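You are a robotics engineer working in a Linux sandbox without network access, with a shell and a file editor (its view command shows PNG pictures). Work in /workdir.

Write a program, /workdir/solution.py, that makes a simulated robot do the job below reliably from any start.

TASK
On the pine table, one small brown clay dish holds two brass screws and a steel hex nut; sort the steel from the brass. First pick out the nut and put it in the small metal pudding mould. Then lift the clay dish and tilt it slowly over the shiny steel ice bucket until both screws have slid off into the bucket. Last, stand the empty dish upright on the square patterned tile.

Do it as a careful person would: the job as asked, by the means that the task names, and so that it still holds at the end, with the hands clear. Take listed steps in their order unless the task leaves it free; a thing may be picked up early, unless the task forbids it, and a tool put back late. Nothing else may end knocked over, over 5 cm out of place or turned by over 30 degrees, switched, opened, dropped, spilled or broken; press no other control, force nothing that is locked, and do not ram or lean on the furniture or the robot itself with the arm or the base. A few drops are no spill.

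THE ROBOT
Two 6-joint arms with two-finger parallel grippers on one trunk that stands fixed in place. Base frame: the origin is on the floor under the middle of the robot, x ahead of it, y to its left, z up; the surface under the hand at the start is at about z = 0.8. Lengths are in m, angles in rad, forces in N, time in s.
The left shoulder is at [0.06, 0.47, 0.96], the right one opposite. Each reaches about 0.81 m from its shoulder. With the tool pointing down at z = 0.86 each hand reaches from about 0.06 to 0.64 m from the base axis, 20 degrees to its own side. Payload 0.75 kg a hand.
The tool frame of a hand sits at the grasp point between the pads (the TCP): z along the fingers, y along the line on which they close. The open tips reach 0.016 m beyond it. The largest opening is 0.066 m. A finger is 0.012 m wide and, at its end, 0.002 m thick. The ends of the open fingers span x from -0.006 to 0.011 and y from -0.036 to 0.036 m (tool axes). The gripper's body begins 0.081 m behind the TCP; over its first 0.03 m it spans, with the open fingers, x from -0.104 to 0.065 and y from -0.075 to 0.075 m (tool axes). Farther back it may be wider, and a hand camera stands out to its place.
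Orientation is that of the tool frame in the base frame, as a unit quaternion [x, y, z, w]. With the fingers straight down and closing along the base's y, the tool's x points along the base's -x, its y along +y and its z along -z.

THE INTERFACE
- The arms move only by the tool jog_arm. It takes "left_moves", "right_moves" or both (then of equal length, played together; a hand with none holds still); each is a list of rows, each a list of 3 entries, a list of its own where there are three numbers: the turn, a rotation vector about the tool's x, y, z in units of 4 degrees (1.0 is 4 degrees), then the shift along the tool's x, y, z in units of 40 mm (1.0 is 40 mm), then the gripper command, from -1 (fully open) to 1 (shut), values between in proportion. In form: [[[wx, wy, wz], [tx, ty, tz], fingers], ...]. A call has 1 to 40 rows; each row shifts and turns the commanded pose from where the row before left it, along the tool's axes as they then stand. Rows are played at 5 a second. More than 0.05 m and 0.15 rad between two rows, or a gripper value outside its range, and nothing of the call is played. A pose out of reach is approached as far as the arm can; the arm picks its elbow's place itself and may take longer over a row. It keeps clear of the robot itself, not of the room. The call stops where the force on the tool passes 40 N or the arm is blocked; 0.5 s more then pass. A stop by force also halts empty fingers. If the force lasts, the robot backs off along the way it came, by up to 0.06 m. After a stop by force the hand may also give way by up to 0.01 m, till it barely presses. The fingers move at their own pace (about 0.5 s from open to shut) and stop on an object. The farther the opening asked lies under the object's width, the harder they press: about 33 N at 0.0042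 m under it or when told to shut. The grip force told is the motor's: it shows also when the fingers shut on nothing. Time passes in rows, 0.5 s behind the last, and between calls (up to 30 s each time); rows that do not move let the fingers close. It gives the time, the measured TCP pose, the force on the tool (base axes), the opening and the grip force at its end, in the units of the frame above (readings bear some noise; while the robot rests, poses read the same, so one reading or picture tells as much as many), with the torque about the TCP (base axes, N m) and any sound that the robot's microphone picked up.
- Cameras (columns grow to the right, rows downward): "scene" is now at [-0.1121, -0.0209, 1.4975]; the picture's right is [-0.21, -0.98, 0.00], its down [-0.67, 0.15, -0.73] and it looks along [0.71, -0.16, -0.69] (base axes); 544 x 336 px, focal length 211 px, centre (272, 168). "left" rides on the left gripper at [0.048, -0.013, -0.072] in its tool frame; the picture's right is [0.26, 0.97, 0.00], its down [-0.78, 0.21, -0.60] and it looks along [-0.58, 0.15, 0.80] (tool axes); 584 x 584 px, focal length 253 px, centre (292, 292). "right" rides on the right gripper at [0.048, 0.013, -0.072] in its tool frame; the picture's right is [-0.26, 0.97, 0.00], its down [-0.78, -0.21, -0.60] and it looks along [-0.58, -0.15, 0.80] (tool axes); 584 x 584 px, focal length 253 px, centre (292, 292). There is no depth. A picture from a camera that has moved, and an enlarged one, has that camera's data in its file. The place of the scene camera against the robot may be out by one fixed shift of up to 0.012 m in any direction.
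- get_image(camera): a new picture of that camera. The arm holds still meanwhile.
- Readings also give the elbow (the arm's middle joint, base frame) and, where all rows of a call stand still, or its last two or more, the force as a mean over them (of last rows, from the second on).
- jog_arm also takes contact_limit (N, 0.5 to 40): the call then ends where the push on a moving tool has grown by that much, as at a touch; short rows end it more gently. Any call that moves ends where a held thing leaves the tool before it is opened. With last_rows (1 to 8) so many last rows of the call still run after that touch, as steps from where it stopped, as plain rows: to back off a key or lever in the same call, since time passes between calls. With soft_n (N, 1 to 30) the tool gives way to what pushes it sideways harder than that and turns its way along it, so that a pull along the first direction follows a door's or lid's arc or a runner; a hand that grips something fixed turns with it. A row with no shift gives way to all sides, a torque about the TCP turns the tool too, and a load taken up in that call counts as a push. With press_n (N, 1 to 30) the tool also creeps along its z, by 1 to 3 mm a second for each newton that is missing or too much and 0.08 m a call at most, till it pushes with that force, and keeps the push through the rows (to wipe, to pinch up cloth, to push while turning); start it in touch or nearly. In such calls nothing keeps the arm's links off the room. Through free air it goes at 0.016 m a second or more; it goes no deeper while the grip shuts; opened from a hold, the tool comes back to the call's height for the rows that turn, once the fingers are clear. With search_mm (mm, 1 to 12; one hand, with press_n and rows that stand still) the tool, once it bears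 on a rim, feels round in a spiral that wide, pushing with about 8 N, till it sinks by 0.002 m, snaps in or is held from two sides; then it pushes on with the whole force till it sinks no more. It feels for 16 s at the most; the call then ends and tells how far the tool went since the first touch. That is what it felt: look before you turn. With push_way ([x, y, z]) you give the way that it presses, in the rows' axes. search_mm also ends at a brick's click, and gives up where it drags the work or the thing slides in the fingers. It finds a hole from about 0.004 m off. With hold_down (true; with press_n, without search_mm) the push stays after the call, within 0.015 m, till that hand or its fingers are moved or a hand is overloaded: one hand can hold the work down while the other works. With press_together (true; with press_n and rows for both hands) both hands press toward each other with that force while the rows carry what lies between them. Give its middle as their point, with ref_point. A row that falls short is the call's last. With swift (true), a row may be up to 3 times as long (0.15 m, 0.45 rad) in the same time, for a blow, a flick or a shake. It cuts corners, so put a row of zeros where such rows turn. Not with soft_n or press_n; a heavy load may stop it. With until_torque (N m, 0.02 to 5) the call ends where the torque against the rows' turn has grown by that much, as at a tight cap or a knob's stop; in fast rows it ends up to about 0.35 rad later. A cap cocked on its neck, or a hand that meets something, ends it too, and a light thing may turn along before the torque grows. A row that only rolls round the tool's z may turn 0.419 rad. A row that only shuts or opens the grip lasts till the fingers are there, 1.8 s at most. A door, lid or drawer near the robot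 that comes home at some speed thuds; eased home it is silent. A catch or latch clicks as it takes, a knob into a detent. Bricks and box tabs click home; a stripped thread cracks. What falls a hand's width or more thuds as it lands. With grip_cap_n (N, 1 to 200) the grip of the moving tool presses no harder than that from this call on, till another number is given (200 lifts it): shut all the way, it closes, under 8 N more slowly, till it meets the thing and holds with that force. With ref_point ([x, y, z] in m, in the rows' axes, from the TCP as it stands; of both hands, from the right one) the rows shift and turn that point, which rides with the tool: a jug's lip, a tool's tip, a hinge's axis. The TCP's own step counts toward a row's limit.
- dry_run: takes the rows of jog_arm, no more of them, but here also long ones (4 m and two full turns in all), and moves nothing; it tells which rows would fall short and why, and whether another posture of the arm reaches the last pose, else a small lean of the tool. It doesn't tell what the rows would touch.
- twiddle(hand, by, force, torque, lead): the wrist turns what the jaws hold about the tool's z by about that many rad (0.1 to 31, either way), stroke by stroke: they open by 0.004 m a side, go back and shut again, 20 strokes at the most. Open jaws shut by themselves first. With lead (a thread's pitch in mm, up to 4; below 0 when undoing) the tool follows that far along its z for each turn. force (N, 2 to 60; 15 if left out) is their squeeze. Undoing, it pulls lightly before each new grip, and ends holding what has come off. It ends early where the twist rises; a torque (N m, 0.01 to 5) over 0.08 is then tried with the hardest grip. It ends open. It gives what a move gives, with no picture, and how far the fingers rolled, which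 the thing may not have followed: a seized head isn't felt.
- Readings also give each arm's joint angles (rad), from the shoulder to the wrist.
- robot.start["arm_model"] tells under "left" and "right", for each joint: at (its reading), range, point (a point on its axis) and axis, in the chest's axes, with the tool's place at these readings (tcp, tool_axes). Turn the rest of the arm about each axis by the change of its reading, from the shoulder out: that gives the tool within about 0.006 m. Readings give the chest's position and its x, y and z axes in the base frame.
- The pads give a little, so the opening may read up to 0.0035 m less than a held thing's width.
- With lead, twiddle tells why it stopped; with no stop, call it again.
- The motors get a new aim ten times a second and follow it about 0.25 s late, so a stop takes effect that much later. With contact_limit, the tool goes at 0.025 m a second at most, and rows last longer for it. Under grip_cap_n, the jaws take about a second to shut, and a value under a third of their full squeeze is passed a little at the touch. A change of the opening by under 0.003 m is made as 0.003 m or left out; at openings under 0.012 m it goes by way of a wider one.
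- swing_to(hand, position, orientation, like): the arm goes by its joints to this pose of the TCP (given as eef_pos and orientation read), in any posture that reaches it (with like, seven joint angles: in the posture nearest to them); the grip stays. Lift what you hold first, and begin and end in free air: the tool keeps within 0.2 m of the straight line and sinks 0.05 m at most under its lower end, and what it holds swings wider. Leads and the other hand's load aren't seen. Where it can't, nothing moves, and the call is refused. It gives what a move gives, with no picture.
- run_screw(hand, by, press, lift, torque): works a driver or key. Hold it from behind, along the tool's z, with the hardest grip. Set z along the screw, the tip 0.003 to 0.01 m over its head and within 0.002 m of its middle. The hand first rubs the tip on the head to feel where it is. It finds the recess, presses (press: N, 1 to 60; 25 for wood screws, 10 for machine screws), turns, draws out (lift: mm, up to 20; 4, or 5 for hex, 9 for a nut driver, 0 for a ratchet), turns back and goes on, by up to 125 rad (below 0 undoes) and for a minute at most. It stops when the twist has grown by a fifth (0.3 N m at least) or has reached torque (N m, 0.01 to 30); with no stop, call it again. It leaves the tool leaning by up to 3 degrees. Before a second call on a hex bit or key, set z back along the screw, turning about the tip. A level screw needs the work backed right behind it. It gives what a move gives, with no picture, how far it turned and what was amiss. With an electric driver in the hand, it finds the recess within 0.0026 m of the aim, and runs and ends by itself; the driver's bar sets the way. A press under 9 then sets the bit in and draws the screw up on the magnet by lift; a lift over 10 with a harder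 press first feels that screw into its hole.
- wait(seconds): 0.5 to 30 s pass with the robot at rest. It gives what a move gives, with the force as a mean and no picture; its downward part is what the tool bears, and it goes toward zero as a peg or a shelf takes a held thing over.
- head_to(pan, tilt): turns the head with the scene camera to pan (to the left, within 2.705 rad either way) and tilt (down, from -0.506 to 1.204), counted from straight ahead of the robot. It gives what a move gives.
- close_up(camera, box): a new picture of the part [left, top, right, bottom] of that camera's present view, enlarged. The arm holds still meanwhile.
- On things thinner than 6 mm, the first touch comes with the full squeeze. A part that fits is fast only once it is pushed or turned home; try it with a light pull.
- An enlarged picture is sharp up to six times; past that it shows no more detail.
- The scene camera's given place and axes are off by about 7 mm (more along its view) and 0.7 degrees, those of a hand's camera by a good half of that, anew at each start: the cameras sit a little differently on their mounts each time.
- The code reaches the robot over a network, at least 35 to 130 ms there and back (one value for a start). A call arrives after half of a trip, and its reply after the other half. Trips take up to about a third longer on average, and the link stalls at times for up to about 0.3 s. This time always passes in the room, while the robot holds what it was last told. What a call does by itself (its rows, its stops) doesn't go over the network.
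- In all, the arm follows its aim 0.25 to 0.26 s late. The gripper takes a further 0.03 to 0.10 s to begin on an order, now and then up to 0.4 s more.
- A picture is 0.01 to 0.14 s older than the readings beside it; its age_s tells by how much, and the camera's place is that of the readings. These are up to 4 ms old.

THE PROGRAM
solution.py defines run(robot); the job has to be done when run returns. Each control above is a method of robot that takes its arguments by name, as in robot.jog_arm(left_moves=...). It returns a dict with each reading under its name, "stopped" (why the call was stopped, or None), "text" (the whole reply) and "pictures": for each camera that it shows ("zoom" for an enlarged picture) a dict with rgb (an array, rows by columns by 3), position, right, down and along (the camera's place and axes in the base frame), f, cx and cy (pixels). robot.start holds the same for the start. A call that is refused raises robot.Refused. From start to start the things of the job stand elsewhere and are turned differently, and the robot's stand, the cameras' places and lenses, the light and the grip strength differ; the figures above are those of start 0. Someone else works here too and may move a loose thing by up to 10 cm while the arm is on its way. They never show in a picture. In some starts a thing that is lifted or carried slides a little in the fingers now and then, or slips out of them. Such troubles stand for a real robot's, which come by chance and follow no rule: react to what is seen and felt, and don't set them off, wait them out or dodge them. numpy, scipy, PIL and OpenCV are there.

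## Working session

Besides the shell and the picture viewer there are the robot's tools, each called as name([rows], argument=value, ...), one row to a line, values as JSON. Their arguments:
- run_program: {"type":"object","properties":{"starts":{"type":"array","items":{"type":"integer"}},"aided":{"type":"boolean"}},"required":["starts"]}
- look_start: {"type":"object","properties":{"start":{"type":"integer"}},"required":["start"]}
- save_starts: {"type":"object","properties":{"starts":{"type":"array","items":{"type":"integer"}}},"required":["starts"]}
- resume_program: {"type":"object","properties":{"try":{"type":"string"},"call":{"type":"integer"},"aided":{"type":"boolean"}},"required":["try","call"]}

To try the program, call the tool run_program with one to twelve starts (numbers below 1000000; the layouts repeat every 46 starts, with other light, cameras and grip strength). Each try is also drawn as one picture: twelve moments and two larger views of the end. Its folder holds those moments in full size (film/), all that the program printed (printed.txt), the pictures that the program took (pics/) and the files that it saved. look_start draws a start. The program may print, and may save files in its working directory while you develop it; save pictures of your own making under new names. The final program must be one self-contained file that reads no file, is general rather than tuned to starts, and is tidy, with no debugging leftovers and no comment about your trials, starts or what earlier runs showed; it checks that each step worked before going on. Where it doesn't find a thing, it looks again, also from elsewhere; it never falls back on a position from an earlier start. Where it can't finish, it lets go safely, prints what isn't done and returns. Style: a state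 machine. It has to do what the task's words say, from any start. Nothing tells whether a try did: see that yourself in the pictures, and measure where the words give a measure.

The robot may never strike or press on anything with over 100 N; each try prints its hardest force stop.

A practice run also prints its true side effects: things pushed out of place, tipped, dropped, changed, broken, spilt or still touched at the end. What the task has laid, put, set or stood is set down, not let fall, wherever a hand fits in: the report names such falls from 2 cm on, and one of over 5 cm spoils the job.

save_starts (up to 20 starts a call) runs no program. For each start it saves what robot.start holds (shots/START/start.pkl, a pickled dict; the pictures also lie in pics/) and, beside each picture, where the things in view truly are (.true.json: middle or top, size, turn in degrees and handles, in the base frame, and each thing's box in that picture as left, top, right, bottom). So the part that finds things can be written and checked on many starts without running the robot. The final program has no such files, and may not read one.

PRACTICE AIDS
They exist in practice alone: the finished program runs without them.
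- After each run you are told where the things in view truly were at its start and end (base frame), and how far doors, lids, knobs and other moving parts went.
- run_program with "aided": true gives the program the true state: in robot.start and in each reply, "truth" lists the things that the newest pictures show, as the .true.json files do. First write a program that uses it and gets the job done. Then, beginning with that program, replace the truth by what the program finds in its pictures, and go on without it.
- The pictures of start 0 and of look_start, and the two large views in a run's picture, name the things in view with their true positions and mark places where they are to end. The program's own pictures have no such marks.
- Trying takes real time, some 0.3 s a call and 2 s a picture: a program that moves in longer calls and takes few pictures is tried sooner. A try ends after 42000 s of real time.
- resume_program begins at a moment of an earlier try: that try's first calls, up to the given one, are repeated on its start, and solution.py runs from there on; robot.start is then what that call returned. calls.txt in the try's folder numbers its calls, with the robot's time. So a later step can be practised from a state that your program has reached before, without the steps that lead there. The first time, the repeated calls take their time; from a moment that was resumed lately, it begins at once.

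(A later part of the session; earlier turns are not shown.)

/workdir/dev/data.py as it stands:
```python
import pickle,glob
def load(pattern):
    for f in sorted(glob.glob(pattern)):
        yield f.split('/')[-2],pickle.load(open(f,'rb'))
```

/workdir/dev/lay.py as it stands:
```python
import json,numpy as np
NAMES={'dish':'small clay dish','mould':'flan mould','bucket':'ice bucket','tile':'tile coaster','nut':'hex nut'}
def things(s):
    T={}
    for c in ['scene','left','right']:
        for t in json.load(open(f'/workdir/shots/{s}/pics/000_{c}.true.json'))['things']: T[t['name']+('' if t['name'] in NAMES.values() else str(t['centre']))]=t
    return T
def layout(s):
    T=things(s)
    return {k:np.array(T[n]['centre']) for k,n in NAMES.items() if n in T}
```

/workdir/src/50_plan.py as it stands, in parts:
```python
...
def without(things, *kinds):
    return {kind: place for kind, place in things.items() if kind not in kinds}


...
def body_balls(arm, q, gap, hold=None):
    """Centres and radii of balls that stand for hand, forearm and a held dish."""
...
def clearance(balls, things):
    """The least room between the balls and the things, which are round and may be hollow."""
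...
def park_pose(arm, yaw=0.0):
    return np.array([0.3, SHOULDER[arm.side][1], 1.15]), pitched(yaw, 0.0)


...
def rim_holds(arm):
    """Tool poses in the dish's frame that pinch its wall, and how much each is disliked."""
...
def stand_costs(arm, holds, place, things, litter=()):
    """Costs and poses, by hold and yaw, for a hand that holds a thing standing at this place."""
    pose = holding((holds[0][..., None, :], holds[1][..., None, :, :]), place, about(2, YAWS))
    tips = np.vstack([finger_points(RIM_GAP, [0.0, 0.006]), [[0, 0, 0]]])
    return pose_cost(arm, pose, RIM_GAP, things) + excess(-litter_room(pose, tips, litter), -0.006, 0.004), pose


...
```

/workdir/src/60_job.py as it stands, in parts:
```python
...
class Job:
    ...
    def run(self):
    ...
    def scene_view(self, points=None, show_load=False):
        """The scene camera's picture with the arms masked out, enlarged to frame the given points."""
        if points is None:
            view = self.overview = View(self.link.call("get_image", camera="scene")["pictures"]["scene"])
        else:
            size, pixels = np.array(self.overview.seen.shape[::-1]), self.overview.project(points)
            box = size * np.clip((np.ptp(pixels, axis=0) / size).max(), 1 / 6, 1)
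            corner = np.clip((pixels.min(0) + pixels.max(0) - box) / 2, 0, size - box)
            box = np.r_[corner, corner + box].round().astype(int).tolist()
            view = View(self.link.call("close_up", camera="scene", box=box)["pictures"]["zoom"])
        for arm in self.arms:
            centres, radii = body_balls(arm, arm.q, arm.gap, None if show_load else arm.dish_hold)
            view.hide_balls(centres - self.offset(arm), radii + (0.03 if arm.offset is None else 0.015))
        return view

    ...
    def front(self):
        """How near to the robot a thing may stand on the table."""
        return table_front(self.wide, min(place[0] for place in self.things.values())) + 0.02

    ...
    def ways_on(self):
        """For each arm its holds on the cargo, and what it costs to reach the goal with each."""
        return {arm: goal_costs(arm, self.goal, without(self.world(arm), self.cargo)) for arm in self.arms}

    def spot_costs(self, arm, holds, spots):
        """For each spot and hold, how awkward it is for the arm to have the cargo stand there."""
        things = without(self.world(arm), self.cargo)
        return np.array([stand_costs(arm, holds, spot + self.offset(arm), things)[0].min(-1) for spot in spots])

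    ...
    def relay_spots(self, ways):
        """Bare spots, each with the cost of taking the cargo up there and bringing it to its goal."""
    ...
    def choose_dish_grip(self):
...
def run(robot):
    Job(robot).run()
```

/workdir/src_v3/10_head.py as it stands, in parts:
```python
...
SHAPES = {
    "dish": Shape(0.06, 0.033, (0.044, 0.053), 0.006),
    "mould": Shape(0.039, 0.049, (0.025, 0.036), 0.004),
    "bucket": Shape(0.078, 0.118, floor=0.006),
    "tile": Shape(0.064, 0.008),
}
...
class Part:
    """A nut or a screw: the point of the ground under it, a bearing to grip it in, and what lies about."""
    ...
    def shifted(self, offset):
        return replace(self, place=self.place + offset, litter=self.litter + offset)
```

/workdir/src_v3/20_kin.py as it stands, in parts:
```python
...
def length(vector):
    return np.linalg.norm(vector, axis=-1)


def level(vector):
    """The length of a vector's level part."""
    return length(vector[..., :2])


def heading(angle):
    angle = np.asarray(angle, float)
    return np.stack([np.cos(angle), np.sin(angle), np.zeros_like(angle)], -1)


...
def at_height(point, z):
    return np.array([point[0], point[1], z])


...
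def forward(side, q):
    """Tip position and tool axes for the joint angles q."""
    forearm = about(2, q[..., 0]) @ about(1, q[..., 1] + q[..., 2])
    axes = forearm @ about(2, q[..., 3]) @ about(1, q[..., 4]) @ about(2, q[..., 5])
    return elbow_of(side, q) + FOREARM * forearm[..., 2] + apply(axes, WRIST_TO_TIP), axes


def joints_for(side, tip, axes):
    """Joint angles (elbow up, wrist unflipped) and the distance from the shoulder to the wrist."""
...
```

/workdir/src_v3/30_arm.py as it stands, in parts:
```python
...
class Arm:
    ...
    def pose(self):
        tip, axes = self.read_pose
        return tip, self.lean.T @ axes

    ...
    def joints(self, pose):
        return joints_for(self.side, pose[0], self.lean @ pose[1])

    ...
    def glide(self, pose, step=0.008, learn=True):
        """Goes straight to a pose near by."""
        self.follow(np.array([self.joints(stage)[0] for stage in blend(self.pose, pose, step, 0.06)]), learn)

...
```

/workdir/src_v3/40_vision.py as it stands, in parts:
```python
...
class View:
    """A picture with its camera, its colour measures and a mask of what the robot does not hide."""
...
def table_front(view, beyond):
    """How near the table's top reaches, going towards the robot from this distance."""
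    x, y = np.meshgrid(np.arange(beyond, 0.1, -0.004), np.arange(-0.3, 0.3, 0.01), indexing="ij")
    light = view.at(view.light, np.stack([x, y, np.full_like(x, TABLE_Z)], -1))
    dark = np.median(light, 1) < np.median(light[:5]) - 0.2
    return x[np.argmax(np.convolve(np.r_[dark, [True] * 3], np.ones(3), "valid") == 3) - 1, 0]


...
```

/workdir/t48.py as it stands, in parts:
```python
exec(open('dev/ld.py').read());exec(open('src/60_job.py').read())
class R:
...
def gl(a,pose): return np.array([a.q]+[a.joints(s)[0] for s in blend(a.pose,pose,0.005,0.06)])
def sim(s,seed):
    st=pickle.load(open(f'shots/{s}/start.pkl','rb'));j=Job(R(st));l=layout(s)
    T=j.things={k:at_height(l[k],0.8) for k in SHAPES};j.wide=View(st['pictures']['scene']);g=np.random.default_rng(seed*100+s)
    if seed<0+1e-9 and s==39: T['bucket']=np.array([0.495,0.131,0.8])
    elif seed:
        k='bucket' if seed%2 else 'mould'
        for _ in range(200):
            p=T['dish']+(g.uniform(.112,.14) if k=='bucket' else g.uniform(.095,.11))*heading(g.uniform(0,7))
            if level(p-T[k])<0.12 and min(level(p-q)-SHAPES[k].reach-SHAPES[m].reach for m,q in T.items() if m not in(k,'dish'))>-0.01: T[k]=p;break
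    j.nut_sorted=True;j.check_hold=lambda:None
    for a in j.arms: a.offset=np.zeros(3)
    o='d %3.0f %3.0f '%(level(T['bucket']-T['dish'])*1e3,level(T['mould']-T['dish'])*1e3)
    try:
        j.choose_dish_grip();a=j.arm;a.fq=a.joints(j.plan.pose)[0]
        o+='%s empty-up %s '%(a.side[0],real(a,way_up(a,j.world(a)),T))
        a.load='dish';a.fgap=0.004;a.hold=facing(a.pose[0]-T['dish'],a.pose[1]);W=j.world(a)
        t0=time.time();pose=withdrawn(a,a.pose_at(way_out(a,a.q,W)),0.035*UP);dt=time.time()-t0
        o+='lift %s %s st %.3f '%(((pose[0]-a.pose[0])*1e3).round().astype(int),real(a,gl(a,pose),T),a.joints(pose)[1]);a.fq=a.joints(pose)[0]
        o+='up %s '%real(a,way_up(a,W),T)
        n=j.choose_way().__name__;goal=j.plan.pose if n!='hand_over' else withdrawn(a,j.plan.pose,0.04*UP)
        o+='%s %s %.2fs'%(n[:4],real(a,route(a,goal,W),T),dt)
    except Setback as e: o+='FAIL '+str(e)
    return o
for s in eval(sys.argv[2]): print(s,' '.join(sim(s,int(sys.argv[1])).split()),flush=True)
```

```bash
cd /workdir && (python t48.py 2 'range(46)' > o2.txt; python t48.py 0 'range(46)' > o0.txt) & (cd /workdir; python t48.py 3 'range(46)' > o3.txt; python t48.py 5 'range(46)' > o5.txt); wait; cd /workdir; python - <<'E'
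import re
for f in ('o0','o2','o3','o5'):
    L=open(f+'.txt').read().strip().split('\n');n=0
    for l in L:
        P=[list(map(int,m.split())) for m in re.findall(r'\[([^\]]*)\]',l)];two=[p for p in P if len(p)==2];sh=[p for p in P if len(p)==3]
        n+=bool(sh and (sh[0][0]**2+sh[0][1]**2>15**2 or sh[0][2]>40))
        if 'FAIL' in l or min(two[1])<0 or min(min(p) for p in two[:1]+two[2:])<6: print(f,l)
    print(f,len(L),'sidesteps',n)
E
```

```text
o0 46 sidesteps 1
o2 29 d 284 105 l empty-up [61 1] lift [-2 3 35] [61 1] st 0.580 up [62 10] pour [28 10] 0.00s
o2 46 sidesteps 1
o3 13 d 134 123 FAIL the dish or the bucket is out of reach
o3 46 sidesteps 40
o5 13 d 123 123 FAIL the dish or the bucket is out of reach
o5 46 sidesteps 42
```

```bash
cd /workdir && sed -i 's/^for s in eval(sys.argv\[2\]): print/if __name__=="__main__":\n  for s in eval(sys.argv[2]): print/; s/^def sim(s,seed):/def sim(s,seed):\n    global j/' t48.py && python - <<'E'
import t48
from t48 import *
print(sim(29,2));j=t48.j;print(j.things);a=j.arm
a.load=None;a.fq=None;a.fgap=0.026;j.choose_dish_grip();q=a.joints(j.plan.pose)[0];print(j.plan.cost,j.plan.pose[0])
c,r=body_balls(a,q,0.026);d=c-j.things['mould'];i=np.argsort(level(d))[:12];print(np.c_[level(d),d[:,2],r][i].T, clearance((c,r),{'mould':j.things['mould']}))
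print(sim(13,3));j=t48.j;print(j.things)
for a in j.arms:
    print(a.side,j.onward[a].round(1));print(stand_costs(a,rim_holds(a)[0],j.things['dish'],without(j.things,'dish'))[0].min(1).round(1))
E
```

```text
d 284 105 l empty-up [61  1] lift [-2  3 35] [61  1] st 0.580 up [62 10] pour [28 10] 0.00s
{'dish': array([ 0.52 , -0.074,  0.8  ]), 'mould': array([ 0.44 , -0.006,  0.8  ]), 'bucket': array([0.56 , 0.207, 0.8  ]), 'tile': array([ 0.394, -0.234,  0.8  ])}
7.661761333851562 [ 0.529 -0.024  0.811]
[[0.003 0.025 0.03  0.033 0.039 0.057 0.057 0.058 0.061 0.061 0.064 0.066]
 [0.075 0.148 0.104 0.197 0.095 0.119 0.047 0.114 0.035 0.068 0.109 0.026]
 [0.025 0.04  0.018 0.04  0.018 0.018 0.    0.018 0.    0.    0.018 0.   ]] 0.008308108901343252
d 134 123 FAIL the dish or the bucket is out of reach
{'dish': array([ 0.57 , -0.017,  0.8  ]), 'mould': array([0.449, 0.003, 0.8  ]), 'bucket': array([0.562, 0.116, 0.8  ]), 'tile': array([ 0.459, -0.197,  0.8  ])}
left [ inf  6.1 12.2  4.6 10.6  3.5  8.3  3.   2.3  3.   1.8  2.7  2.   3.1  1.8  7.6  2.3 11.6  3.6 13.2  5.2  inf]
[inf inf inf inf inf inf inf inf inf inf inf inf inf inf inf inf inf inf inf inf inf inf]
right [inf inf inf inf inf inf inf inf inf inf inf inf inf inf inf inf inf inf inf inf inf inf]
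[inf 1.4 0.9 1.1 1.3 1.5 1.5 1.7 2.3 2.4 3.4 3.5 2.1 2.  1.1 1.5 0.4 0.8 0.3 1.  1.  inf]
```

```bash
cd /workdir && python - <<'E'
import t48
from t48 import *
for seed in (3,5):
    print(sim(13,seed));j=t48.j;print(j.front())
    ways=j.ways_on();spots,costs=j.relay_spots(ways);ok=np.isfinite(costs);print(len(spots),ok.sum())
    t0=time.time();a=j.arms[1];c=(j.spot_costs(a,ways[a][0],spots[ok])+costs[ok,None]).min(1);print(time.time()-t0,np.sort(c)[:5],spots[ok][np.argsort(c)[:3]],spots[ok][:,1].min())
    f=spots[spots[:,1]<0.1];print(f[:,:2].round(2).tolist())
E
```

```text
d 134 123 FAIL the dish or the bucket is out of reach
0.37699999999999995
37 5
0.003137350082397461 [inf inf inf inf inf] [[0.437 0.2   0.8  ]
 [0.437 0.22  0.8  ]
 [0.437 0.24  0.8  ]] 0.1999999999999998
[[0.54, -0.08], [0.56, -0.1], [0.56, -0.08], [0.56, -0.06], [0.56, -0.04], [0.58, -0.12], [0.58, -0.1], [0.58, -0.08], [0.58, -0.06], [0.58, -0.04], [0.6, -0.24], [0.6, -0.22], [0.6, -0.2], [0.6, -0.18], [0.6, -0.16], [0.6, -0.14], [0.6, -0.12], [0.6, -0.1], [0.6, -0.08], [0.6, -0.06], [0.6, -0.04], [0.62, -0.24], [0.62, -0.22], [0.62, -0.2], [0.62, -0.18], [0.62, -0.16], [0.62, -0.14], [0.62, -0.12], [0.62, -0.1], [0.62, -0.08], [0.62, -0.06], [0.62, -0.04]]
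d 123 123 FAIL the dish or the bucket is out of reach
0.37699999999999995
36 6
0.003848552703857422 [inf inf inf inf inf] [[0.437 0.22  0.8  ]
 [0.437 0.24  0.8  ]
 [0.457 0.24  0.8  ]] 0.21999999999999975
[[0.54, -0.08], [0.56, -0.1], [0.56, -0.08], [0.56, -0.06], [0.58, -0.12], [0.58, -0.1], [0.58, -0.08], [0.58, -0.06], [0.6, -0.24], [0.6, -0.22], [0.6, -0.2], [0.6, -0.18], [0.6, -0.16], [0.6, -0.14], [0.6, -0.12], [0.6, -0.1], [0.6, -0.08], [0.6, -0.06], [0.6, -0.04], [0.62, -0.24], [0.62, -0.22], [0.62, -0.2], [0.62, -0.18], [0.62, -0.16], [0.62, -0.14], [0.62, -0.12], [0.62, -0.1], [0.62, -0.08], [0.62, -0.06], [0.62, -0.04]]
```

```bash
cd /workdir && cat > t49.py <<'E'
# kinematic dry run of the whole state machine with perfect perception
exec(open('dev/ld.py').read());exec(open('src/60_job.py').read())
import io,contextlib,inspect
class R:
    def __init__(s,st): s.start=st
W={}
PROF={'bucket':([0,0.085,0.09,0.118],[0.047,0.06,0.078,0.078]),'mould':([0,0.049],[0.027,0.039]),'dish':([0,0.033],[0.051,0.06])}
def real(arm,path):
    fine=np.vstack([a+(b-a)*np.linspace(0,1,3)[:,None] for a,b in zip(path,path[1:])])
    c,rad=body_balls(arm,fine,arm.gap,arm.dish_hold)
    fr=[f for f in inspect.stack(0)[2:9] if f.function not in('follow','glide','travel','run','sim','<module>')];where='/'.join(f.function for f in fr[::-1])
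    for k,(zs,rs) in PROF.items():
        if k==W['held']: continue
        d=c-W['T'][k];r=level(d)-np.interp(d[...,2],zs,rs);z=d[...,2]-zs[-1]
        room=np.where(z>0,np.hypot(np.maximum(r,0),z),np.maximum(r,z))
        if SHAPES[k].hollow: room=np.maximum(room,np.interp(d[...,2],[0,zs[-1]],SHAPES[k].hollow)-level(d))
        m=(room-rad).min(1)
        if m.min()<min(0.002 if k=='bucket' else 0.0,m[0]-0.0005): W['hits'].append('%s %.0f %s'%(k,m.min()*1e3,where))
class A(Arm):
    fq=None;fgap=0.066
    q=property(lambda s:s.fq if s.fq is not None else joints_for(s.side,*park_pose(s))[0])
    read_pose=property(lambda s:forward(s.side,s.q))
    gap=property(lambda s:s.fgap)
    def play(s,*a,**k): return True
    def drive(s,goals,learn=True):
        real(s,np.vstack([s.q,goals]));s.fq=goals[-1];return True
    def touch_down(s,pose): s.glide(pose)
    def set_gap(s,g):
        tip=s.pose[0]
        if g==0:
            if W['nut'] is not None and length(tip-W['nut'].place)<0.015: s.fgap=0.0175;W['held']='nut'
            elif abs(level(tip-W['T']['dish'])-0.05)<0.012: s.fgap=0.0042;W['held']='dish';W['rel']=(W['T']['dish']-tip)@s.pose[1]
            else: s.fgap=0
        else:
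            s.fgap=g
            if W['held']=='nut': W['nut']=None if level(tip-W['T']['mould'])<0.03 else Part('nut',at_height(tip,0.8),W['g'].uniform(0,1))
            if W['held']=='dish': W['T']['dish']=tip+s.pose[1]@W['rel']
            W['held']=None
Arm=A
bareness=lambda v,sp,*a:np.ones(len(sp))
LIT=np.vstack([[-0.008,0.023+t,0.006] for t in np.linspace(-.02,.02,11)]+[[-0.001,-0.02+t,0.006] for t in np.linspace(-.02,.02,11)])
find_brass=lambda v,d:(LIT[:0] if W['j'].pours else LIT)+d
find_nut=lambda *a:W['nut'] if W['nut'] and W['nut'].in_dish else None
holds_nut=lambda *a:W['nut'] is None
screws_in=lambda *a:2
stands_on_tile=lambda v,f,t:level(t['dish']-t['tile'])<0.015
RAD={'dish':0.06,'mould':0.039,'bucket':0.0625,'tile':0.055}
def shove(k,tight):
    g,T=W['g'],W['T']
    for i in range(400):
        p=T[k]+g.uniform(.03,.1)*heading(g.uniform(0,7));room=min(level(p-q)-RAD[k]-RAD[m] for m,q in T.items() if m!=k)
        if room>0 and (room<0.02 or not tight or i>200) and W['front']+RAD[k]-0.02<p[0]<W['back']:
            W['o']+='%s%s '%(k,((p-T[k])[:2]*100).round().astype(int))
            if k=='dish' and W['nut'] and W['nut'].in_dish: W['nut']=W['nut'].shifted(p-T[k])
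            T[k]=p;return
class J(Job):
    scene_view=hand_view=confirm=sight=check_hold=sight_load=lambda *a,**k:None
    def front(s): return W['front']
    def calibrate(s,a): a.camera_error=a.offset=np.zeros(3)
    def find_things(s):
        W['n']+=1
        if W['n']==W['when'] and not W['held'] and not s.dish_stood: shove(W['kind'],W['tight'])
        s.things=dict(W['T'])
    def find_strays(s): return [W['nut']] if W['nut'] else []
    def sight_part(s,part,close): return replace(W['nut'],litter=LIT+W['T']['dish'] if W['nut'].in_dish else LIT[:0])
def sim(s,seed):
    st=pickle.load(open(f'shots/{s}/start.pkl','rb'));j=J(R(st));l=layout(s);g=np.random.default_rng(seed*100+s)
    T={k:at_height(l[k],0.8) for k in SHAPES}
    W.update(j=j,T=T,g=g,held=None,hits=[],n=0,o='',when=g.integers(1,4) if seed else 0,kind=list(SHAPES)[g.integers(4)],tight=True,nut=Part('nut',T['dish']+[0.011,0,0.006],1.05,True),
        front=table_front(View(st['pictures']['scene']),min(p[0] for p in T.values()))+0.02,back=T['bucket'][0]+0.035)
    with contextlib.redirect_stdout(io.StringIO()) as f: j.run()
    return W['o']+'@%d '%W['when'],sorted(set(W['hits'])),list(dict.fromkeys(f.getvalue().strip().split('\n'))) if f.getvalue() else []
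if __name__=='__main__':
    for seed in eval(sys.argv[1]):
        for s in eval(sys.argv[2]):
            o,h,t=sim(s,seed)
            if h or t: print(seed,s,o,h,t,flush=True)
        print('seed',seed,'done',flush=True)
E
export OMP_NUM_THREADS=1; time (python t49.py '[0,1]' 'range(46)' > k0.txt 2>&1 & python t49.py '[2,3]' 'range(46)' > k1.txt 2>&1; wait); cut -c1-260 k0.txt k1.txt | head -60
```

```text
seed 0 done
seed 1 done
2 13 bucket[-9 -5] @1  [] ['Setback: the dish or the bucket is out of reach', 'Not done: the screws are not both in the bucket; the dish is not on the tile']
seed 2 done
3 13 bucket[-3 -3] @1  [] ['Setback: neither the tile nor a place to set the dish down is in reach', 'Not done: the dish is not on the tile']
seed 3 done
real	2m33.210s
user	4m59.086s
sys	0m4.086s
```

```bash
cd /workdir && export OMP_NUM_THREADS=1; (timeout 560 python t49.py 'range(4,10)' 'range(46)' > k0.txt 2>&1 & timeout 560 python t49.py 'range(10,16)' 'range(46)' > k1.txt 2>&1; wait); cat k0.txt k1.txt | grep -c done$; cat k0.txt k1.txt | grep -v 'done$' | sed 's/, .Not done.*/ ND/; s/Setback: //g' | cut -c1-220 | head -60
```

```text
12
14 36 dish[6 4] @1  [] ['the nut or the mould is out of reach' ND
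```

```bash
cd /workdir && ls && cat build.sh && ./build.sh final && cp solution.py final_v4.py && wc -l solution.py && awk 'length>120' solution.py
```

```text
a0.txt
a1.txt
a2.txt
build.sh
chk.py
dev
e.py
fb.sh
final_v1.py
final_v2.py
final_v3.py
k0.txt
k1.txt
lg.sh
log.txt
mont.py
mould.py
o0.txt
o2.txt
o3.txt
o5.txt
pics
runs
sh.py
shots
sm.sh
solution.py
src
src_v3
start0
story.py
t1.py
t10.py
t11.py
t12.py
t13.py
t14.py
t15.py
t16.py
t17.py
t18.py
t19.py
t2.py
t20.py
t21.py
t22.py
t23.py
t24.py
t25.py
t26.py
t27.py
t28.py
t29.py
t3.py
t30.py
t31.py
t32.py
t33.py
t34.py
t35.py
t36.py
t37.py
t38.py
t39.py
t4.py
t40.py
t41.py
t42.py
t43.py
t44.py
t45.py
t46.py
t47.py
t48.py
t49.py
t5.py
t6.py
t7.py
t8.py
t9.py
tab.py
tab2.py
v
#!/bin/sh
cd /workdir
if [ "$1" = final ]; then cat src/*.py | grep -v '^ *view.note = ' > solution.py; else cat src/*.py dev/debug.py > solution.py; fi
cd /tmp && python -c "import sys;sys.path.insert(0,'/workdir');import solution" && wc -l /workdir/solution.py
1777 /workdir/solution.py
1777 solution.py
```

```bash
cd /workdir && sleep 2 && sed -n 1,520p solution.py
```

```text
"""Sort the steel from the brass.

The nut goes from the clay dish into the pudding mould, the screws are poured into the ice bucket,
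and the dish is stood on the tile.  The scene camera finds the things, a planner picks arm and
posture, the hand cameras steer the last centimetres, and a state machine checks every step.
"""
from dataclasses import dataclass, field, replace

import cv2
import numpy as np
from scipy.ndimage import gaussian_filter1d
from scipy.spatial import cKDTree
from scipy.spatial.transform import Rotation

TABLE_Z = 0.8
UP = np.array([0.0, 0.0, 1.0])
SIDES = ("left", "right")


@dataclass(frozen=True)
class Shape:
    """A thing taken as round: its greatest radius, its height, its inner radii at foot and top, its floor."""
    reach: float
    height: float
    hollow: tuple = None
    floor: float = 0.0


SHAPES = {
    "dish": Shape(0.06, 0.033, (0.044, 0.053), 0.006),
    "mould": Shape(0.039, 0.049, (0.025, 0.036), 0.004),
    "bucket": Shape(0.078, 0.118, floor=0.006),
    "tile": Shape(0.064, 0.008),
}
DISH_FLOOR = SHAPES["dish"].floor
NUT_WIDTH, NUT_HEIGHT = 0.0175, 0.008
SCREW_AREA = 170  # square millimetres that a lying screw covers
HELD_GAPS = {"nut": (0.006, 0.0215), "screw": (0.0015, 0.012), "dish": (0.0015, 0.013)}  # openings of a sound grip


@dataclass
class Part:
    """A nut or a screw: the point of the ground under it, a bearing to grip it in, and what lies about."""
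    kind: str
    place: np.ndarray
    across: float
    in_dish: bool = False
    litter: np.ndarray = field(default_factory=lambda: np.zeros((0, 3)))

    def shifted(self, offset):
        return replace(self, place=self.place + offset, litter=self.litter + offset)

# ---------------------------------------------------------------- geometry and kinematics

SHOULDER = {"left": np.array([0.06, 0.47, 0.96]), "right": np.array([0.06, -0.47, 0.96])}
UPPER_ARM, UPPER_BEND, FOREARM = np.hypot(0.3, 0.0595), np.arctan2(0.0595, 0.3), 0.3
WRIST_TO_TCP = np.array([0.0, 0.0, 0.1998])
TCP_TO_TIP = np.array([0.003, 0.0, 0.016])  # a hand's "tip" is the point midway between its finger ends
WRIST_TO_TIP = WRIST_TO_TCP + TCP_TO_TIP
FULL_GAP = 0.066


def turn(vector):
    """Rotation matrices for rotation vectors (any leading shape)."""
    vector = np.asarray(vector, float)
    return Rotation.from_rotvec(vector.reshape(-1, 3)).as_matrix().reshape(vector.shape[:-1] + (3, 3))


def turn_of(matrix):
    return Rotation.from_matrix(matrix).as_rotvec()


def swing(first, second):
    """The shortest rotations that take the first unit vectors into the second."""
    axis = np.cross(first, second)
    sine = np.maximum(length(axis), 1e-12)
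    return turn(axis * (np.arctan2(sine, (first * second).sum(-1)) / sine)[..., None])


def about(axis, angle):
    """Rotation matrices about coordinate axis 0, 1 or 2."""
    angle = np.asarray(angle, float)
    matrix = np.zeros(angle.shape + (3, 3))
    i, j = (axis + 1) % 3, (axis + 2) % 3
    matrix[..., axis, axis] = 1
    matrix[..., i, i] = matrix[..., j, j] = np.cos(angle)
    matrix[..., j, i] = np.sin(angle)
    matrix[..., i, j] = -matrix[..., j, i]
    return matrix


def apply(matrix, vector):
    return (matrix @ np.asarray(vector, float)[..., None])[..., 0]


def inverse(matrix):
    return np.swapaxes(matrix, -1, -2)


def length(vector):
    return np.linalg.norm(vector, axis=-1)


def level(vector):
    """The length of a vector's level part."""
    return length(vector[..., :2])


def heading(angle):
    angle = np.asarray(angle, float)
    return np.stack([np.cos(angle), np.sin(angle), np.zeros_like(angle)], -1)


def bearing(vector):
    return np.arctan2(vector[..., 1], vector[..., 0])


def at_height(point, z):
    return np.array([point[0], point[1], z])


def ring(radius, z, count=48):
    return radius * heading(np.arange(count) * 2 * np.pi / count) + z * UP


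def combinations(*axes):
    """All combinations of the given values, one flat array per axis."""
    return [grid.ravel() for grid in np.meshgrid(*axes, indexing="ij")]


def degrees(first, last, step):
    return np.radians(np.arange(first, last + step / 2, step))


def elbow_of(side, q):
    return SHOULDER[side] + apply(about(2, q[..., 0]) @ about(1, q[..., 1]), [0.0595, 0.0, 0.3])


def forward(side, q):
    """Tip position and tool axes for the joint angles q."""
    forearm = about(2, q[..., 0]) @ about(1, q[..., 1] + q[..., 2])
    axes = forearm @ about(2, q[..., 3]) @ about(1, q[..., 4]) @ about(2, q[..., 5])
    return elbow_of(side, q) + FOREARM * forearm[..., 2] + apply(axes, WRIST_TO_TIP), axes


def joints_for(side, tip, axes):
    """Joint angles (elbow up, wrist unflipped) and the distance from the shoulder to the wrist."""
    wrist = tip - apply(axes, WRIST_TO_TIP) - SHOULDER[side]
    stretch = length(wrist)
    cosine = np.clip((stretch ** 2 - UPPER_ARM ** 2 - FOREARM ** 2) / (2 * UPPER_ARM * FOREARM), -1, 1)
    bend = np.arccos(cosine)
    lean = np.arctan2(length(wrist[..., :2]), wrist[..., 2])
    lean = lean - np.arctan2(FOREARM * np.sin(bend), UPPER_ARM + FOREARM * cosine)
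    waist = bearing(wrist)
    rest = inverse(about(2, waist) @ about(1, lean + bend)) @ axes
    q = [waist, lean - UPPER_BEND, bend + UPPER_BEND, np.arctan2(rest[..., 1, 2], rest[..., 0, 2]),
         np.arccos(np.clip(rest[..., 2, 2], -1, 1)), np.arctan2(rest[..., 2, 1], -rest[..., 2, 0])]
    return np.stack(q, -1), stretch


def blend(start, end, step, angle):
    """Poses on the straight way from one pose to another, the first left out."""
    rotation = turn_of(end[1] @ start[1].T)
    count = int(max(1, np.ceil(length(end[0] - start[0]) / step), np.ceil(length(rotation) / angle)))
    return [(start[0] + (end[0] - start[0]) * t, turn(rotation * t) @ start[1])
            for t in np.arange(1, count + 1) / count]


def lifted(pose, height):
    return pose[0] + height * UP, pose[1]


# ---------------------------------------------------------------- moving an arm

class Setback(Exception):
    """A step did not work out."""


class Link:
    """The robot's controls, with the newest readings kept at hand."""

    def __init__(self, robot):
        self.robot, self.reading = robot, robot.start

    def call(self, control, **arguments):
        try:
            reply = getattr(self.robot, control)(**arguments)
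        except self.robot.Refused as refusal:
            raise Setback(f"{control} was refused: {refusal}") from refusal
        if "left_eef_pos" in reply:
            self.reading = reply
        return reply


class Arm:
    """One arm, with what has been learned about its errors.

    Friction holds the joints back, so every aim is led by a learned amount.  The hand truly leans
    otherwise than it reads (lean), and it finds things a little off the scene camera's places (offset).
    """

    def __init__(self, link, side):
        self.link, self.side = link, side
        self.lean, self.offset, self.camera_error = np.eye(3), None, None
        self.load, self.hold = None, None
        camera, (tip, axes) = link.reading["pictures"][side], self.read_pose
        self.eye = (camera["position"] - tip) @ axes  # where its camera sits, in tool axes
        self.grip, self.aim = -1.0, self.read_pose
        self.way, self.learned = np.zeros(6), {1: np.zeros(6), -1: np.zeros(6)}

    @property
    def q(self):
        mirror = -1 if self.side == "left" else 1
        angles = np.array(self.link.reading[self.side + "_joint angles"])
        return angles[[0, 1, 3, 4, 5, 6]] * [mirror, 1, 1, mirror, 1, mirror]

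    @property
    def read_pose(self):
        axes = Rotation.from_quat(self.link.reading[self.side + "_orientation"]).as_matrix()
        return np.array(self.link.reading[self.side + "_eef_pos"]) + axes @ TCP_TO_TIP, axes

    @property
    def pose(self):
        tip, axes = self.read_pose
        return tip, self.lean.T @ axes

    @property
    def gap(self):
        return self.link.reading[self.side + "_finger_gap"]

    @property
    def dish_hold(self):
        return self.hold if self.load == "dish" else None

    def joints(self, pose):
        return joints_for(self.side, pose[0], self.lean @ pose[1])

    def pose_at(self, q):
        tip, axes = forward(self.side, q)
        return tip, self.lean.T @ axes

    def lead(self, q):
        rising = np.array([0.002, 0.006, 0.004, 0.003, 0.004, 0.002]) + self.learned[1]
        falling = self.learned[-1] - [0.003, 0.017 + 0.026 * max(q[1], 0), 0.008, 0.003, 0.004, 0.002]
        return np.where(self.way > 0, rising, np.where(self.way < 0, falling, 0.0))

    def rows_to(self, pose):
        """The rows of jog_arm that take the aim to this pose."""
        rows = []
        for tip, axes in blend(self.aim, pose, 0.045, 0.14):
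            shift = self.aim[1].T @ (tip - self.aim[0] - (axes - self.aim[1]) @ TCP_TO_TIP)
            rows.append([(turn_of(self.aim[1].T @ axes) / np.radians(4)).tolist(), (shift / 0.04).tolist(), self.grip])
            self.aim = tip, axes
        return rows

    def play(self, rows, rests=1):
        """Plays the rows and rests a moment; False where a force stopped them."""
        rows = rows + [[[0.0] * 3, [0.0] * 3, self.grip]] * rests
        for first in range(0, len(rows), 40):
            stopped = self.link.call("jog_arm", **{self.side + "_moves": rows[first:first + 40]})["stopped"]
            if stopped:
                self.aim, self.way = self.read_pose, np.zeros(6)
            if self.load and self.gap < HELD_GAPS[self.load][0]:
                raise Setback(f"the {self.load} slipped from the fingers")
            if stopped and "blocked" in stopped:
                raise Setback(f"the {self.side} arm is blocked")
            if stopped:
                return False
        return True

    def drive(self, goals, learn=True):
        """Takes the joints through these angles, one row each."""
        expected, driven, rows = self.q, np.zeros(6, bool), []
        held = joints_for(self.side, *self.aim)[0]
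        for goal in goals:
            step = goal - expected
            moving = (np.abs(step) > 0.002) | (step * self.way > 0.0003)
            self.way = np.where(moving, np.sign(step), self.way)
            expected = np.where(moving, goal, expected)
            driven |= moving
            rows += self.rows_to(forward(self.side, np.where(driven, expected + self.lead(expected), held)))
        if not self.play(rows):
            return False
        if learn:
            miss = np.clip(expected - self.q, -0.012, 0.012) * driven
            for way in (1, -1):
                self.learned[way] = np.clip(self.learned[way] + miss * np.where(self.way == way, 0.7, 0.3), -0.02, 0.02)
        return True

    def follow(self, path, learn=True):
        """Drives along a path.  Friction alone can trip the force stop, so a stop is tried again."""
        for _ in range(4):
            if self.drive(path, learn):
                return
            path = path[np.argmin(length(path - self.q)):]
            path = np.vstack([self.q + (path[0] - self.q) * np.array([[0.33], [0.67]]), path])
        raise Setback(f"the {self.side} arm is blocked")

    def glide(self, pose, step=0.008, learn=True):
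        """Goes straight to a pose near by."""
        self.follow(np.array([self.joints(stage)[0] for stage in blend(self.pose, pose, step, 0.06)]), learn)

    def settle(self, pose, within):
        """Trims the tip's place in free air, sparing the shoulder, whose friction is by far the greatest."""
        for _ in range(4):
            miss = pose[0] - self.pose[0]
            if length(miss * [1, 1, 0.5]) < within:
                return
            q = self.q
            tip, axes = self.pose_at(q)
            tips, turned = self.pose_at(q + 1e-4 * np.eye(6))
            slopes = np.vstack([(tips - tip).T, 0.03 * turn_of(turned @ axes.T).T]) / 1e-4
            wanted = np.r_[miss, 0.03 * turn_of(pose[1] @ axes.T)]
            if length(miss) < 0.006:
                slopes[:, 1] = 0
            self.drive([q + np.linalg.solve(slopes.T @ slopes + 1e-4 * np.eye(6), slopes.T @ wanted)])

    def touch_down(self, pose):
        """Sinks through the pose in short steps till the ground stops the hand, then stops pressing."""
        for depth in np.arange(-0.007, 0.024, 0.005):
            height = self.pose[0][2]
            self.follow(self.joints(lifted(pose, -depth))[0][None], learn=False)
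            if depth > -0.005 and height - self.pose[0][2] < 0.002:
                break
        self.way = np.zeros(6)
        self.play(self.rows_to(forward(self.side, self.q - [0, 0.004, 0, 0, 0, 0])))

    def set_gap(self, gap):
        self.grip = float(np.clip(1 - 2 * gap / FULL_GAP, -1, 1))
        self.play([], rests=4)


# ---------------------------------------------------------------- seeing

LEAST_SCORE = {"dish": 0.6, "mould": 0.65, "bucket": 0.6, "tile": 0.35}


def ramp(value, low, high):
    return np.clip((value - low) / (high - low), 0, 1).astype(np.float32)


class View:
    """A picture with its camera, its colour measures and a mask of what the robot does not hide."""

    def __init__(self, picture):
        self.eye, self.focal = np.array(picture["position"], float), picture["f"]
        self.middle = np.array([picture["cx"], picture["cy"]]) - 0.5
        left, _, right = np.linalg.svd(np.array([picture["right"], picture["down"], picture["along"]]))
        self.axes = left @ right
        colours = np.moveaxis(cv2.GaussianBlur(picture["rgb"].astype(np.float32), (0, 0), 0.7), -1, 0)
        self.hue = (colours[1] - colours[2]) / np.maximum(colours[0] - colours[2], 45)  # from red (0) to yellow (1)
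        red, green, blue = np.log(colours + 6)
        redness, self.yellow = red - green, green - blue
        wood = (redness > 0.05) & (redness < 0.4) & (self.yellow > 0.22) & (self.yellow < 0.65) & (green > 4.4)
        samples = np.array([redness, self.yellow, green])[:, wood]
        wood_red, wood_yellow, wood_light = np.median(samples, 1) if wood.any() else (0.26, 0.45, 5.1)
        off_red = np.where(colours[0] > 245, np.maximum(redness - wood_red, 0), redness - wood_red)  # glare clips red
        self.wood = 1 - ramp(np.hypot(off_red, (self.yellow - wood_yellow) / 2), 0.08, 0.2)
        self.light = green - np.float32(wood_light)
        self.clay = ramp(redness - wood_red, 0.04, 0.24)
        self.grey = 1 - ramp(np.hypot(redness - 0.03, self.yellow - 0.02), 0.12, 0.36)
        self.white = self.grey * ramp(self.light, -0.45, -0.05)
        self.cool = blue - red
        self.blue = ramp(self.cool, 0.0, 0.25)
        self.seen = np.ones(green.shape, np.float32)
        self.tip, self.lean = None, np.eye(3)

    def straighten(self, lean):
        """Turns a hand camera about the hand's tip, so that what seemed to lean like this stands upright."""
        self.eye, self.axes, self.lean = self.tip + (self.eye - self.tip) @ lean, self.axes @ lean, self.lean @ lean

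    def project(self, points):
        local = (points - self.eye) @ self.axes.T
        return np.clip(self.middle + self.focal * local[..., :2] / np.maximum(local[..., 2:], 0.004), -4000, 4000)

    def sample(self, image, pixels):
        """The image's values at these pixels, zero outside it."""
        flat = pixels.reshape(-1, 2).astype(np.float32)
        padded = np.pad(flat, ((0, -len(flat) % 1024), (0, 0))).reshape(-1, 1024, 2)
        return cv2.remap(image, padded, None, cv2.INTER_LINEAR).ravel()[:len(flat)].reshape(pixels.shape[:-1])

    def at(self, image, points):
        return self.sample(image, self.project(points))

    def crossing(self, points, z):
        """Where the lines of sight to these points cross a height."""
        return self.eye + (points - self.eye) * (z - self.eye[2]) / (points[..., 2:] - self.eye[2])

    def covers(self, place, radius, height, points):
        """Which of the points are in line with an upright cylinder."""
        crossings = [self.crossing(points, place[2] + z) for z in np.linspace(0, height, 8)]
        return level(np.array(crossings) - place).min(0) < radius

    def clear_of(self, things, points):
        """Which of the points none of these things hides or stands on."""
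        return ~np.any([self.covers(place, SHAPES[kind].reach + 0.004, SHAPES[kind].height, points)
                        for kind, place in things.items()], 0)

    def under(self, things, points):
        """Which of the points these things stand on, or hide close behind them."""
        return np.any([~self.clear_of({kind: place}, points) & (level(points - place) < SHAPES[kind].reach + 0.04)
                       for kind, place in things.items()], 0)

    def mean(self, image, pixels):
        """The mean over the visible pixels of each row, and the share of them that is visible."""
        weight = self.sample(self.seen, pixels)
        return (self.sample(image, pixels) * weight).sum(-1) / (weight.sum(-1) + 1e-3), weight.mean(-1)

    def hide_balls(self, centres, radii):
        for pixel, radius in zip(self.project(centres), self.focal * radii / length(centres - self.eye)):
            cv2.circle(self.seen, tuple(pixel.astype(int).tolist()), int(1.1 * radius), 0, -1)

    def hide(self, points):
        cv2.fillConvexPoly(self.seen, cv2.convexHull(self.project(points).astype(np.int32)), 0)


def outline(view, points):
    """Stations on the outline of a convex body: the two points that each lies between, its share, its normal."""
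    pixels = view.project(points)
    first = cv2.convexHull(pixels.astype(np.float32), returnPoints=False).ravel()
    second = np.roll(first, -1)
    sides = pixels[second] - pixels[first]
    ends = np.r_[0, np.cumsum(np.minimum(length(sides), 300) + 1e-6)]
    along = np.linspace(0, ends[-1], int(np.clip(ends[-1] / 5, 24, 300)), endpoint=False)
    side = np.searchsorted(ends, along, "right") - 1
    normals = sides[side] @ [[0, -1], [1, 0]] / (length(sides[side])[:, None] + 1e-9)
    return first[side], second[side], ((along - ends[side]) / np.diff(ends)[side])[:, None], normals


def find_edges(view, image, pixels, normals, span):
    """Where the image falls most steeply along each normal, whether it does, and whether that place is in view."""
    steps = np.arange(-span - 3, span + 3.01, 0.5)
    probes = pixels[:, None] + steps[:, None] * normals[:, None]
    values = view.sample(image, probes)
    visible = (view.sample(view.seen, probes) > 0.99) & np.isfinite(values)
    visible = cv2.erode(visible.astype(np.uint8), np.ones((1, 11), np.uint8)) > 0
    fall = (-2 * gaussian_filter1d(np.nan_to_num(values), 2.0, order=1) * visible)[:, 6:-6]
    steps = steps[6:-6]
    best = np.clip(np.argmax(fall * np.exp(-0.5 * (steps / span) ** 2), 1), 1, len(steps) - 2)
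    before, peak, after = (fall[np.arange(len(best)), best + shift] for shift in (-1, 0, 1))
    found = (peak > 0.04) & (before > 0) & (after > 0) & (before + after < 2 * peak)
    offset = steps[best] + 0.25 * np.clip((before - after) / np.minimum(before - 2 * peak + after, -1e-9), -2, 2)
    return pixels + offset[:, None] * normals, found, visible[:, visible.shape[1] // 2]


def fit_outlines(view, bodies, images, start, spread, spans):
    """Moves a model till the outlines of bodies(state) lie on edges of the images.

    Returns the state and the share of the first body's visible outline that then lies on an edge.
    """
    state, spread = np.array(start, float), np.array(spread)
    for span in spans:
        matches, visible = [], []
        for points, image in zip(bodies(state), images):
            first, second, share, normals = outline(view, points)
            pixels = view.project(points[first] * (1 - share) + points[second] * share)
            edges, found, in_view = find_edges(view, image, pixels, normals, span)
            matches.append((first[found], second[found], share[found], normals[found], edges[found]))
            visible.append(in_view.sum())

        def misses(trial):
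            return np.concatenate([((view.project(points[i] * (1 - w) + points[j] * w) - edges) * normals).sum(1)
                                   for points, (i, j, w, normals, edges) in zip(bodies(trial), matches)])

        for _ in range(4):
            miss = misses(state)
            slopes = np.stack([(misses(state + 1e-3 * step) - miss) / 1e-3 for step in np.diag(spread)], 1)
            weights = 0.25 / (1 + (miss / max(1.0, span / 3)) ** 2) ** 2
            state -= spread * np.linalg.solve(slopes.T @ (slopes * weights[:, None]) + np.eye(len(state)),
                                              slopes.T @ (weights * miss) + (state - start) / spread)
    tolerance = max(2.0, 0.0015 * view.focal / length(bodies(state)[0] - view.eye).mean())
    return state, (np.abs(misses(state)[:len(matches[0][0])]) < tolerance).sum() / max(visible[0], 16)


def likeness(view, body, image, places):
    """How well the body's silhouette, at each place, is filled and not exceeded by the image."""
    pixels = view.project(places[:, None] + body)
    directions = ring(1.0, 0.0, 16)[:, :2]
    border = np.take_along_axis(pixels, np.argmax(pixels @ directions.T, 1)[..., None], 1)
    centre = border.mean(1, keepdims=True)
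    inside, inside_seen = view.mean(image, np.hstack([centre + (border - centre) * k for k in (0.3, 0.65, 0.88)]))
    outside, outside_seen = view.mean(image, np.hstack([centre + (border - centre) * k for k in (1.12, 1.25)]))
    return (inside - outside) * ramp(np.minimum(inside_seen, outside_seen), 0.1, 0.35)


def places_round(centre, radius, step, heights=(0.0,)):
    offsets = np.stack(combinations(*[np.arange(-radius, radius + step / 2, step)] * 2, heights), -1)
    return centre + offsets[length(offsets[:, :2]) <= radius]


def silhouette(kind, count=48):
    """Points whose hull is what shows of a thing in its telling colour."""
    rings = {"dish": [(0.0512, 0.0), (0.0602, 0.0285), (0.0575, 0.033)], "mould": [(0.0375, 0.049)],
             "bucket": [(0.0625, 0.118)], "tile": [(0.046, 0.008)]}[kind]
    return np.vstack([ring(radius, z, count) for radius, z in rings])


def telling_image(view, kind):
    return {"dish": view.clay, "tile": np.maximum(view.white, view.blue)}.get(kind, view.grey)


def score(view, kind, places):
    """How much the picture looks as if a thing of this kind stood at each place (at best about 1)."""
    def around(image, radii):
        spots = np.vstack([ring(radius, SHAPES[kind].height, 12) for radius in radii])
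        return view.mean(image, view.project(places[:, None] + spots))[0]

    value = likeness(view, silhouette(kind, 16), telling_image(view, kind), places)
    star, glaze = [0.011, 0.015], [0.028, 0.034]  # radii of the tile's blue star and of the white round it
    if kind == "tile":
        value *= ramp(around(view.white, glaze), 0.5, 0.85)
        value *= ramp(around(view.light, glaze) - around(view.light, star), 0.0, 0.12)
        value *= ramp(around(view.cool, star) - around(view.cool, glaze), -0.02, 0.06)
    if kind == "mould":
        value *= ramp(around(view.white, glaze), 0.95, 0.75)
    if kind == "bucket":
        value *= ramp(around(ramp(view.light, -0.4, -0.9), [0.015, 0.03, 0.04]), 0.0, 0.3)
    return value
```

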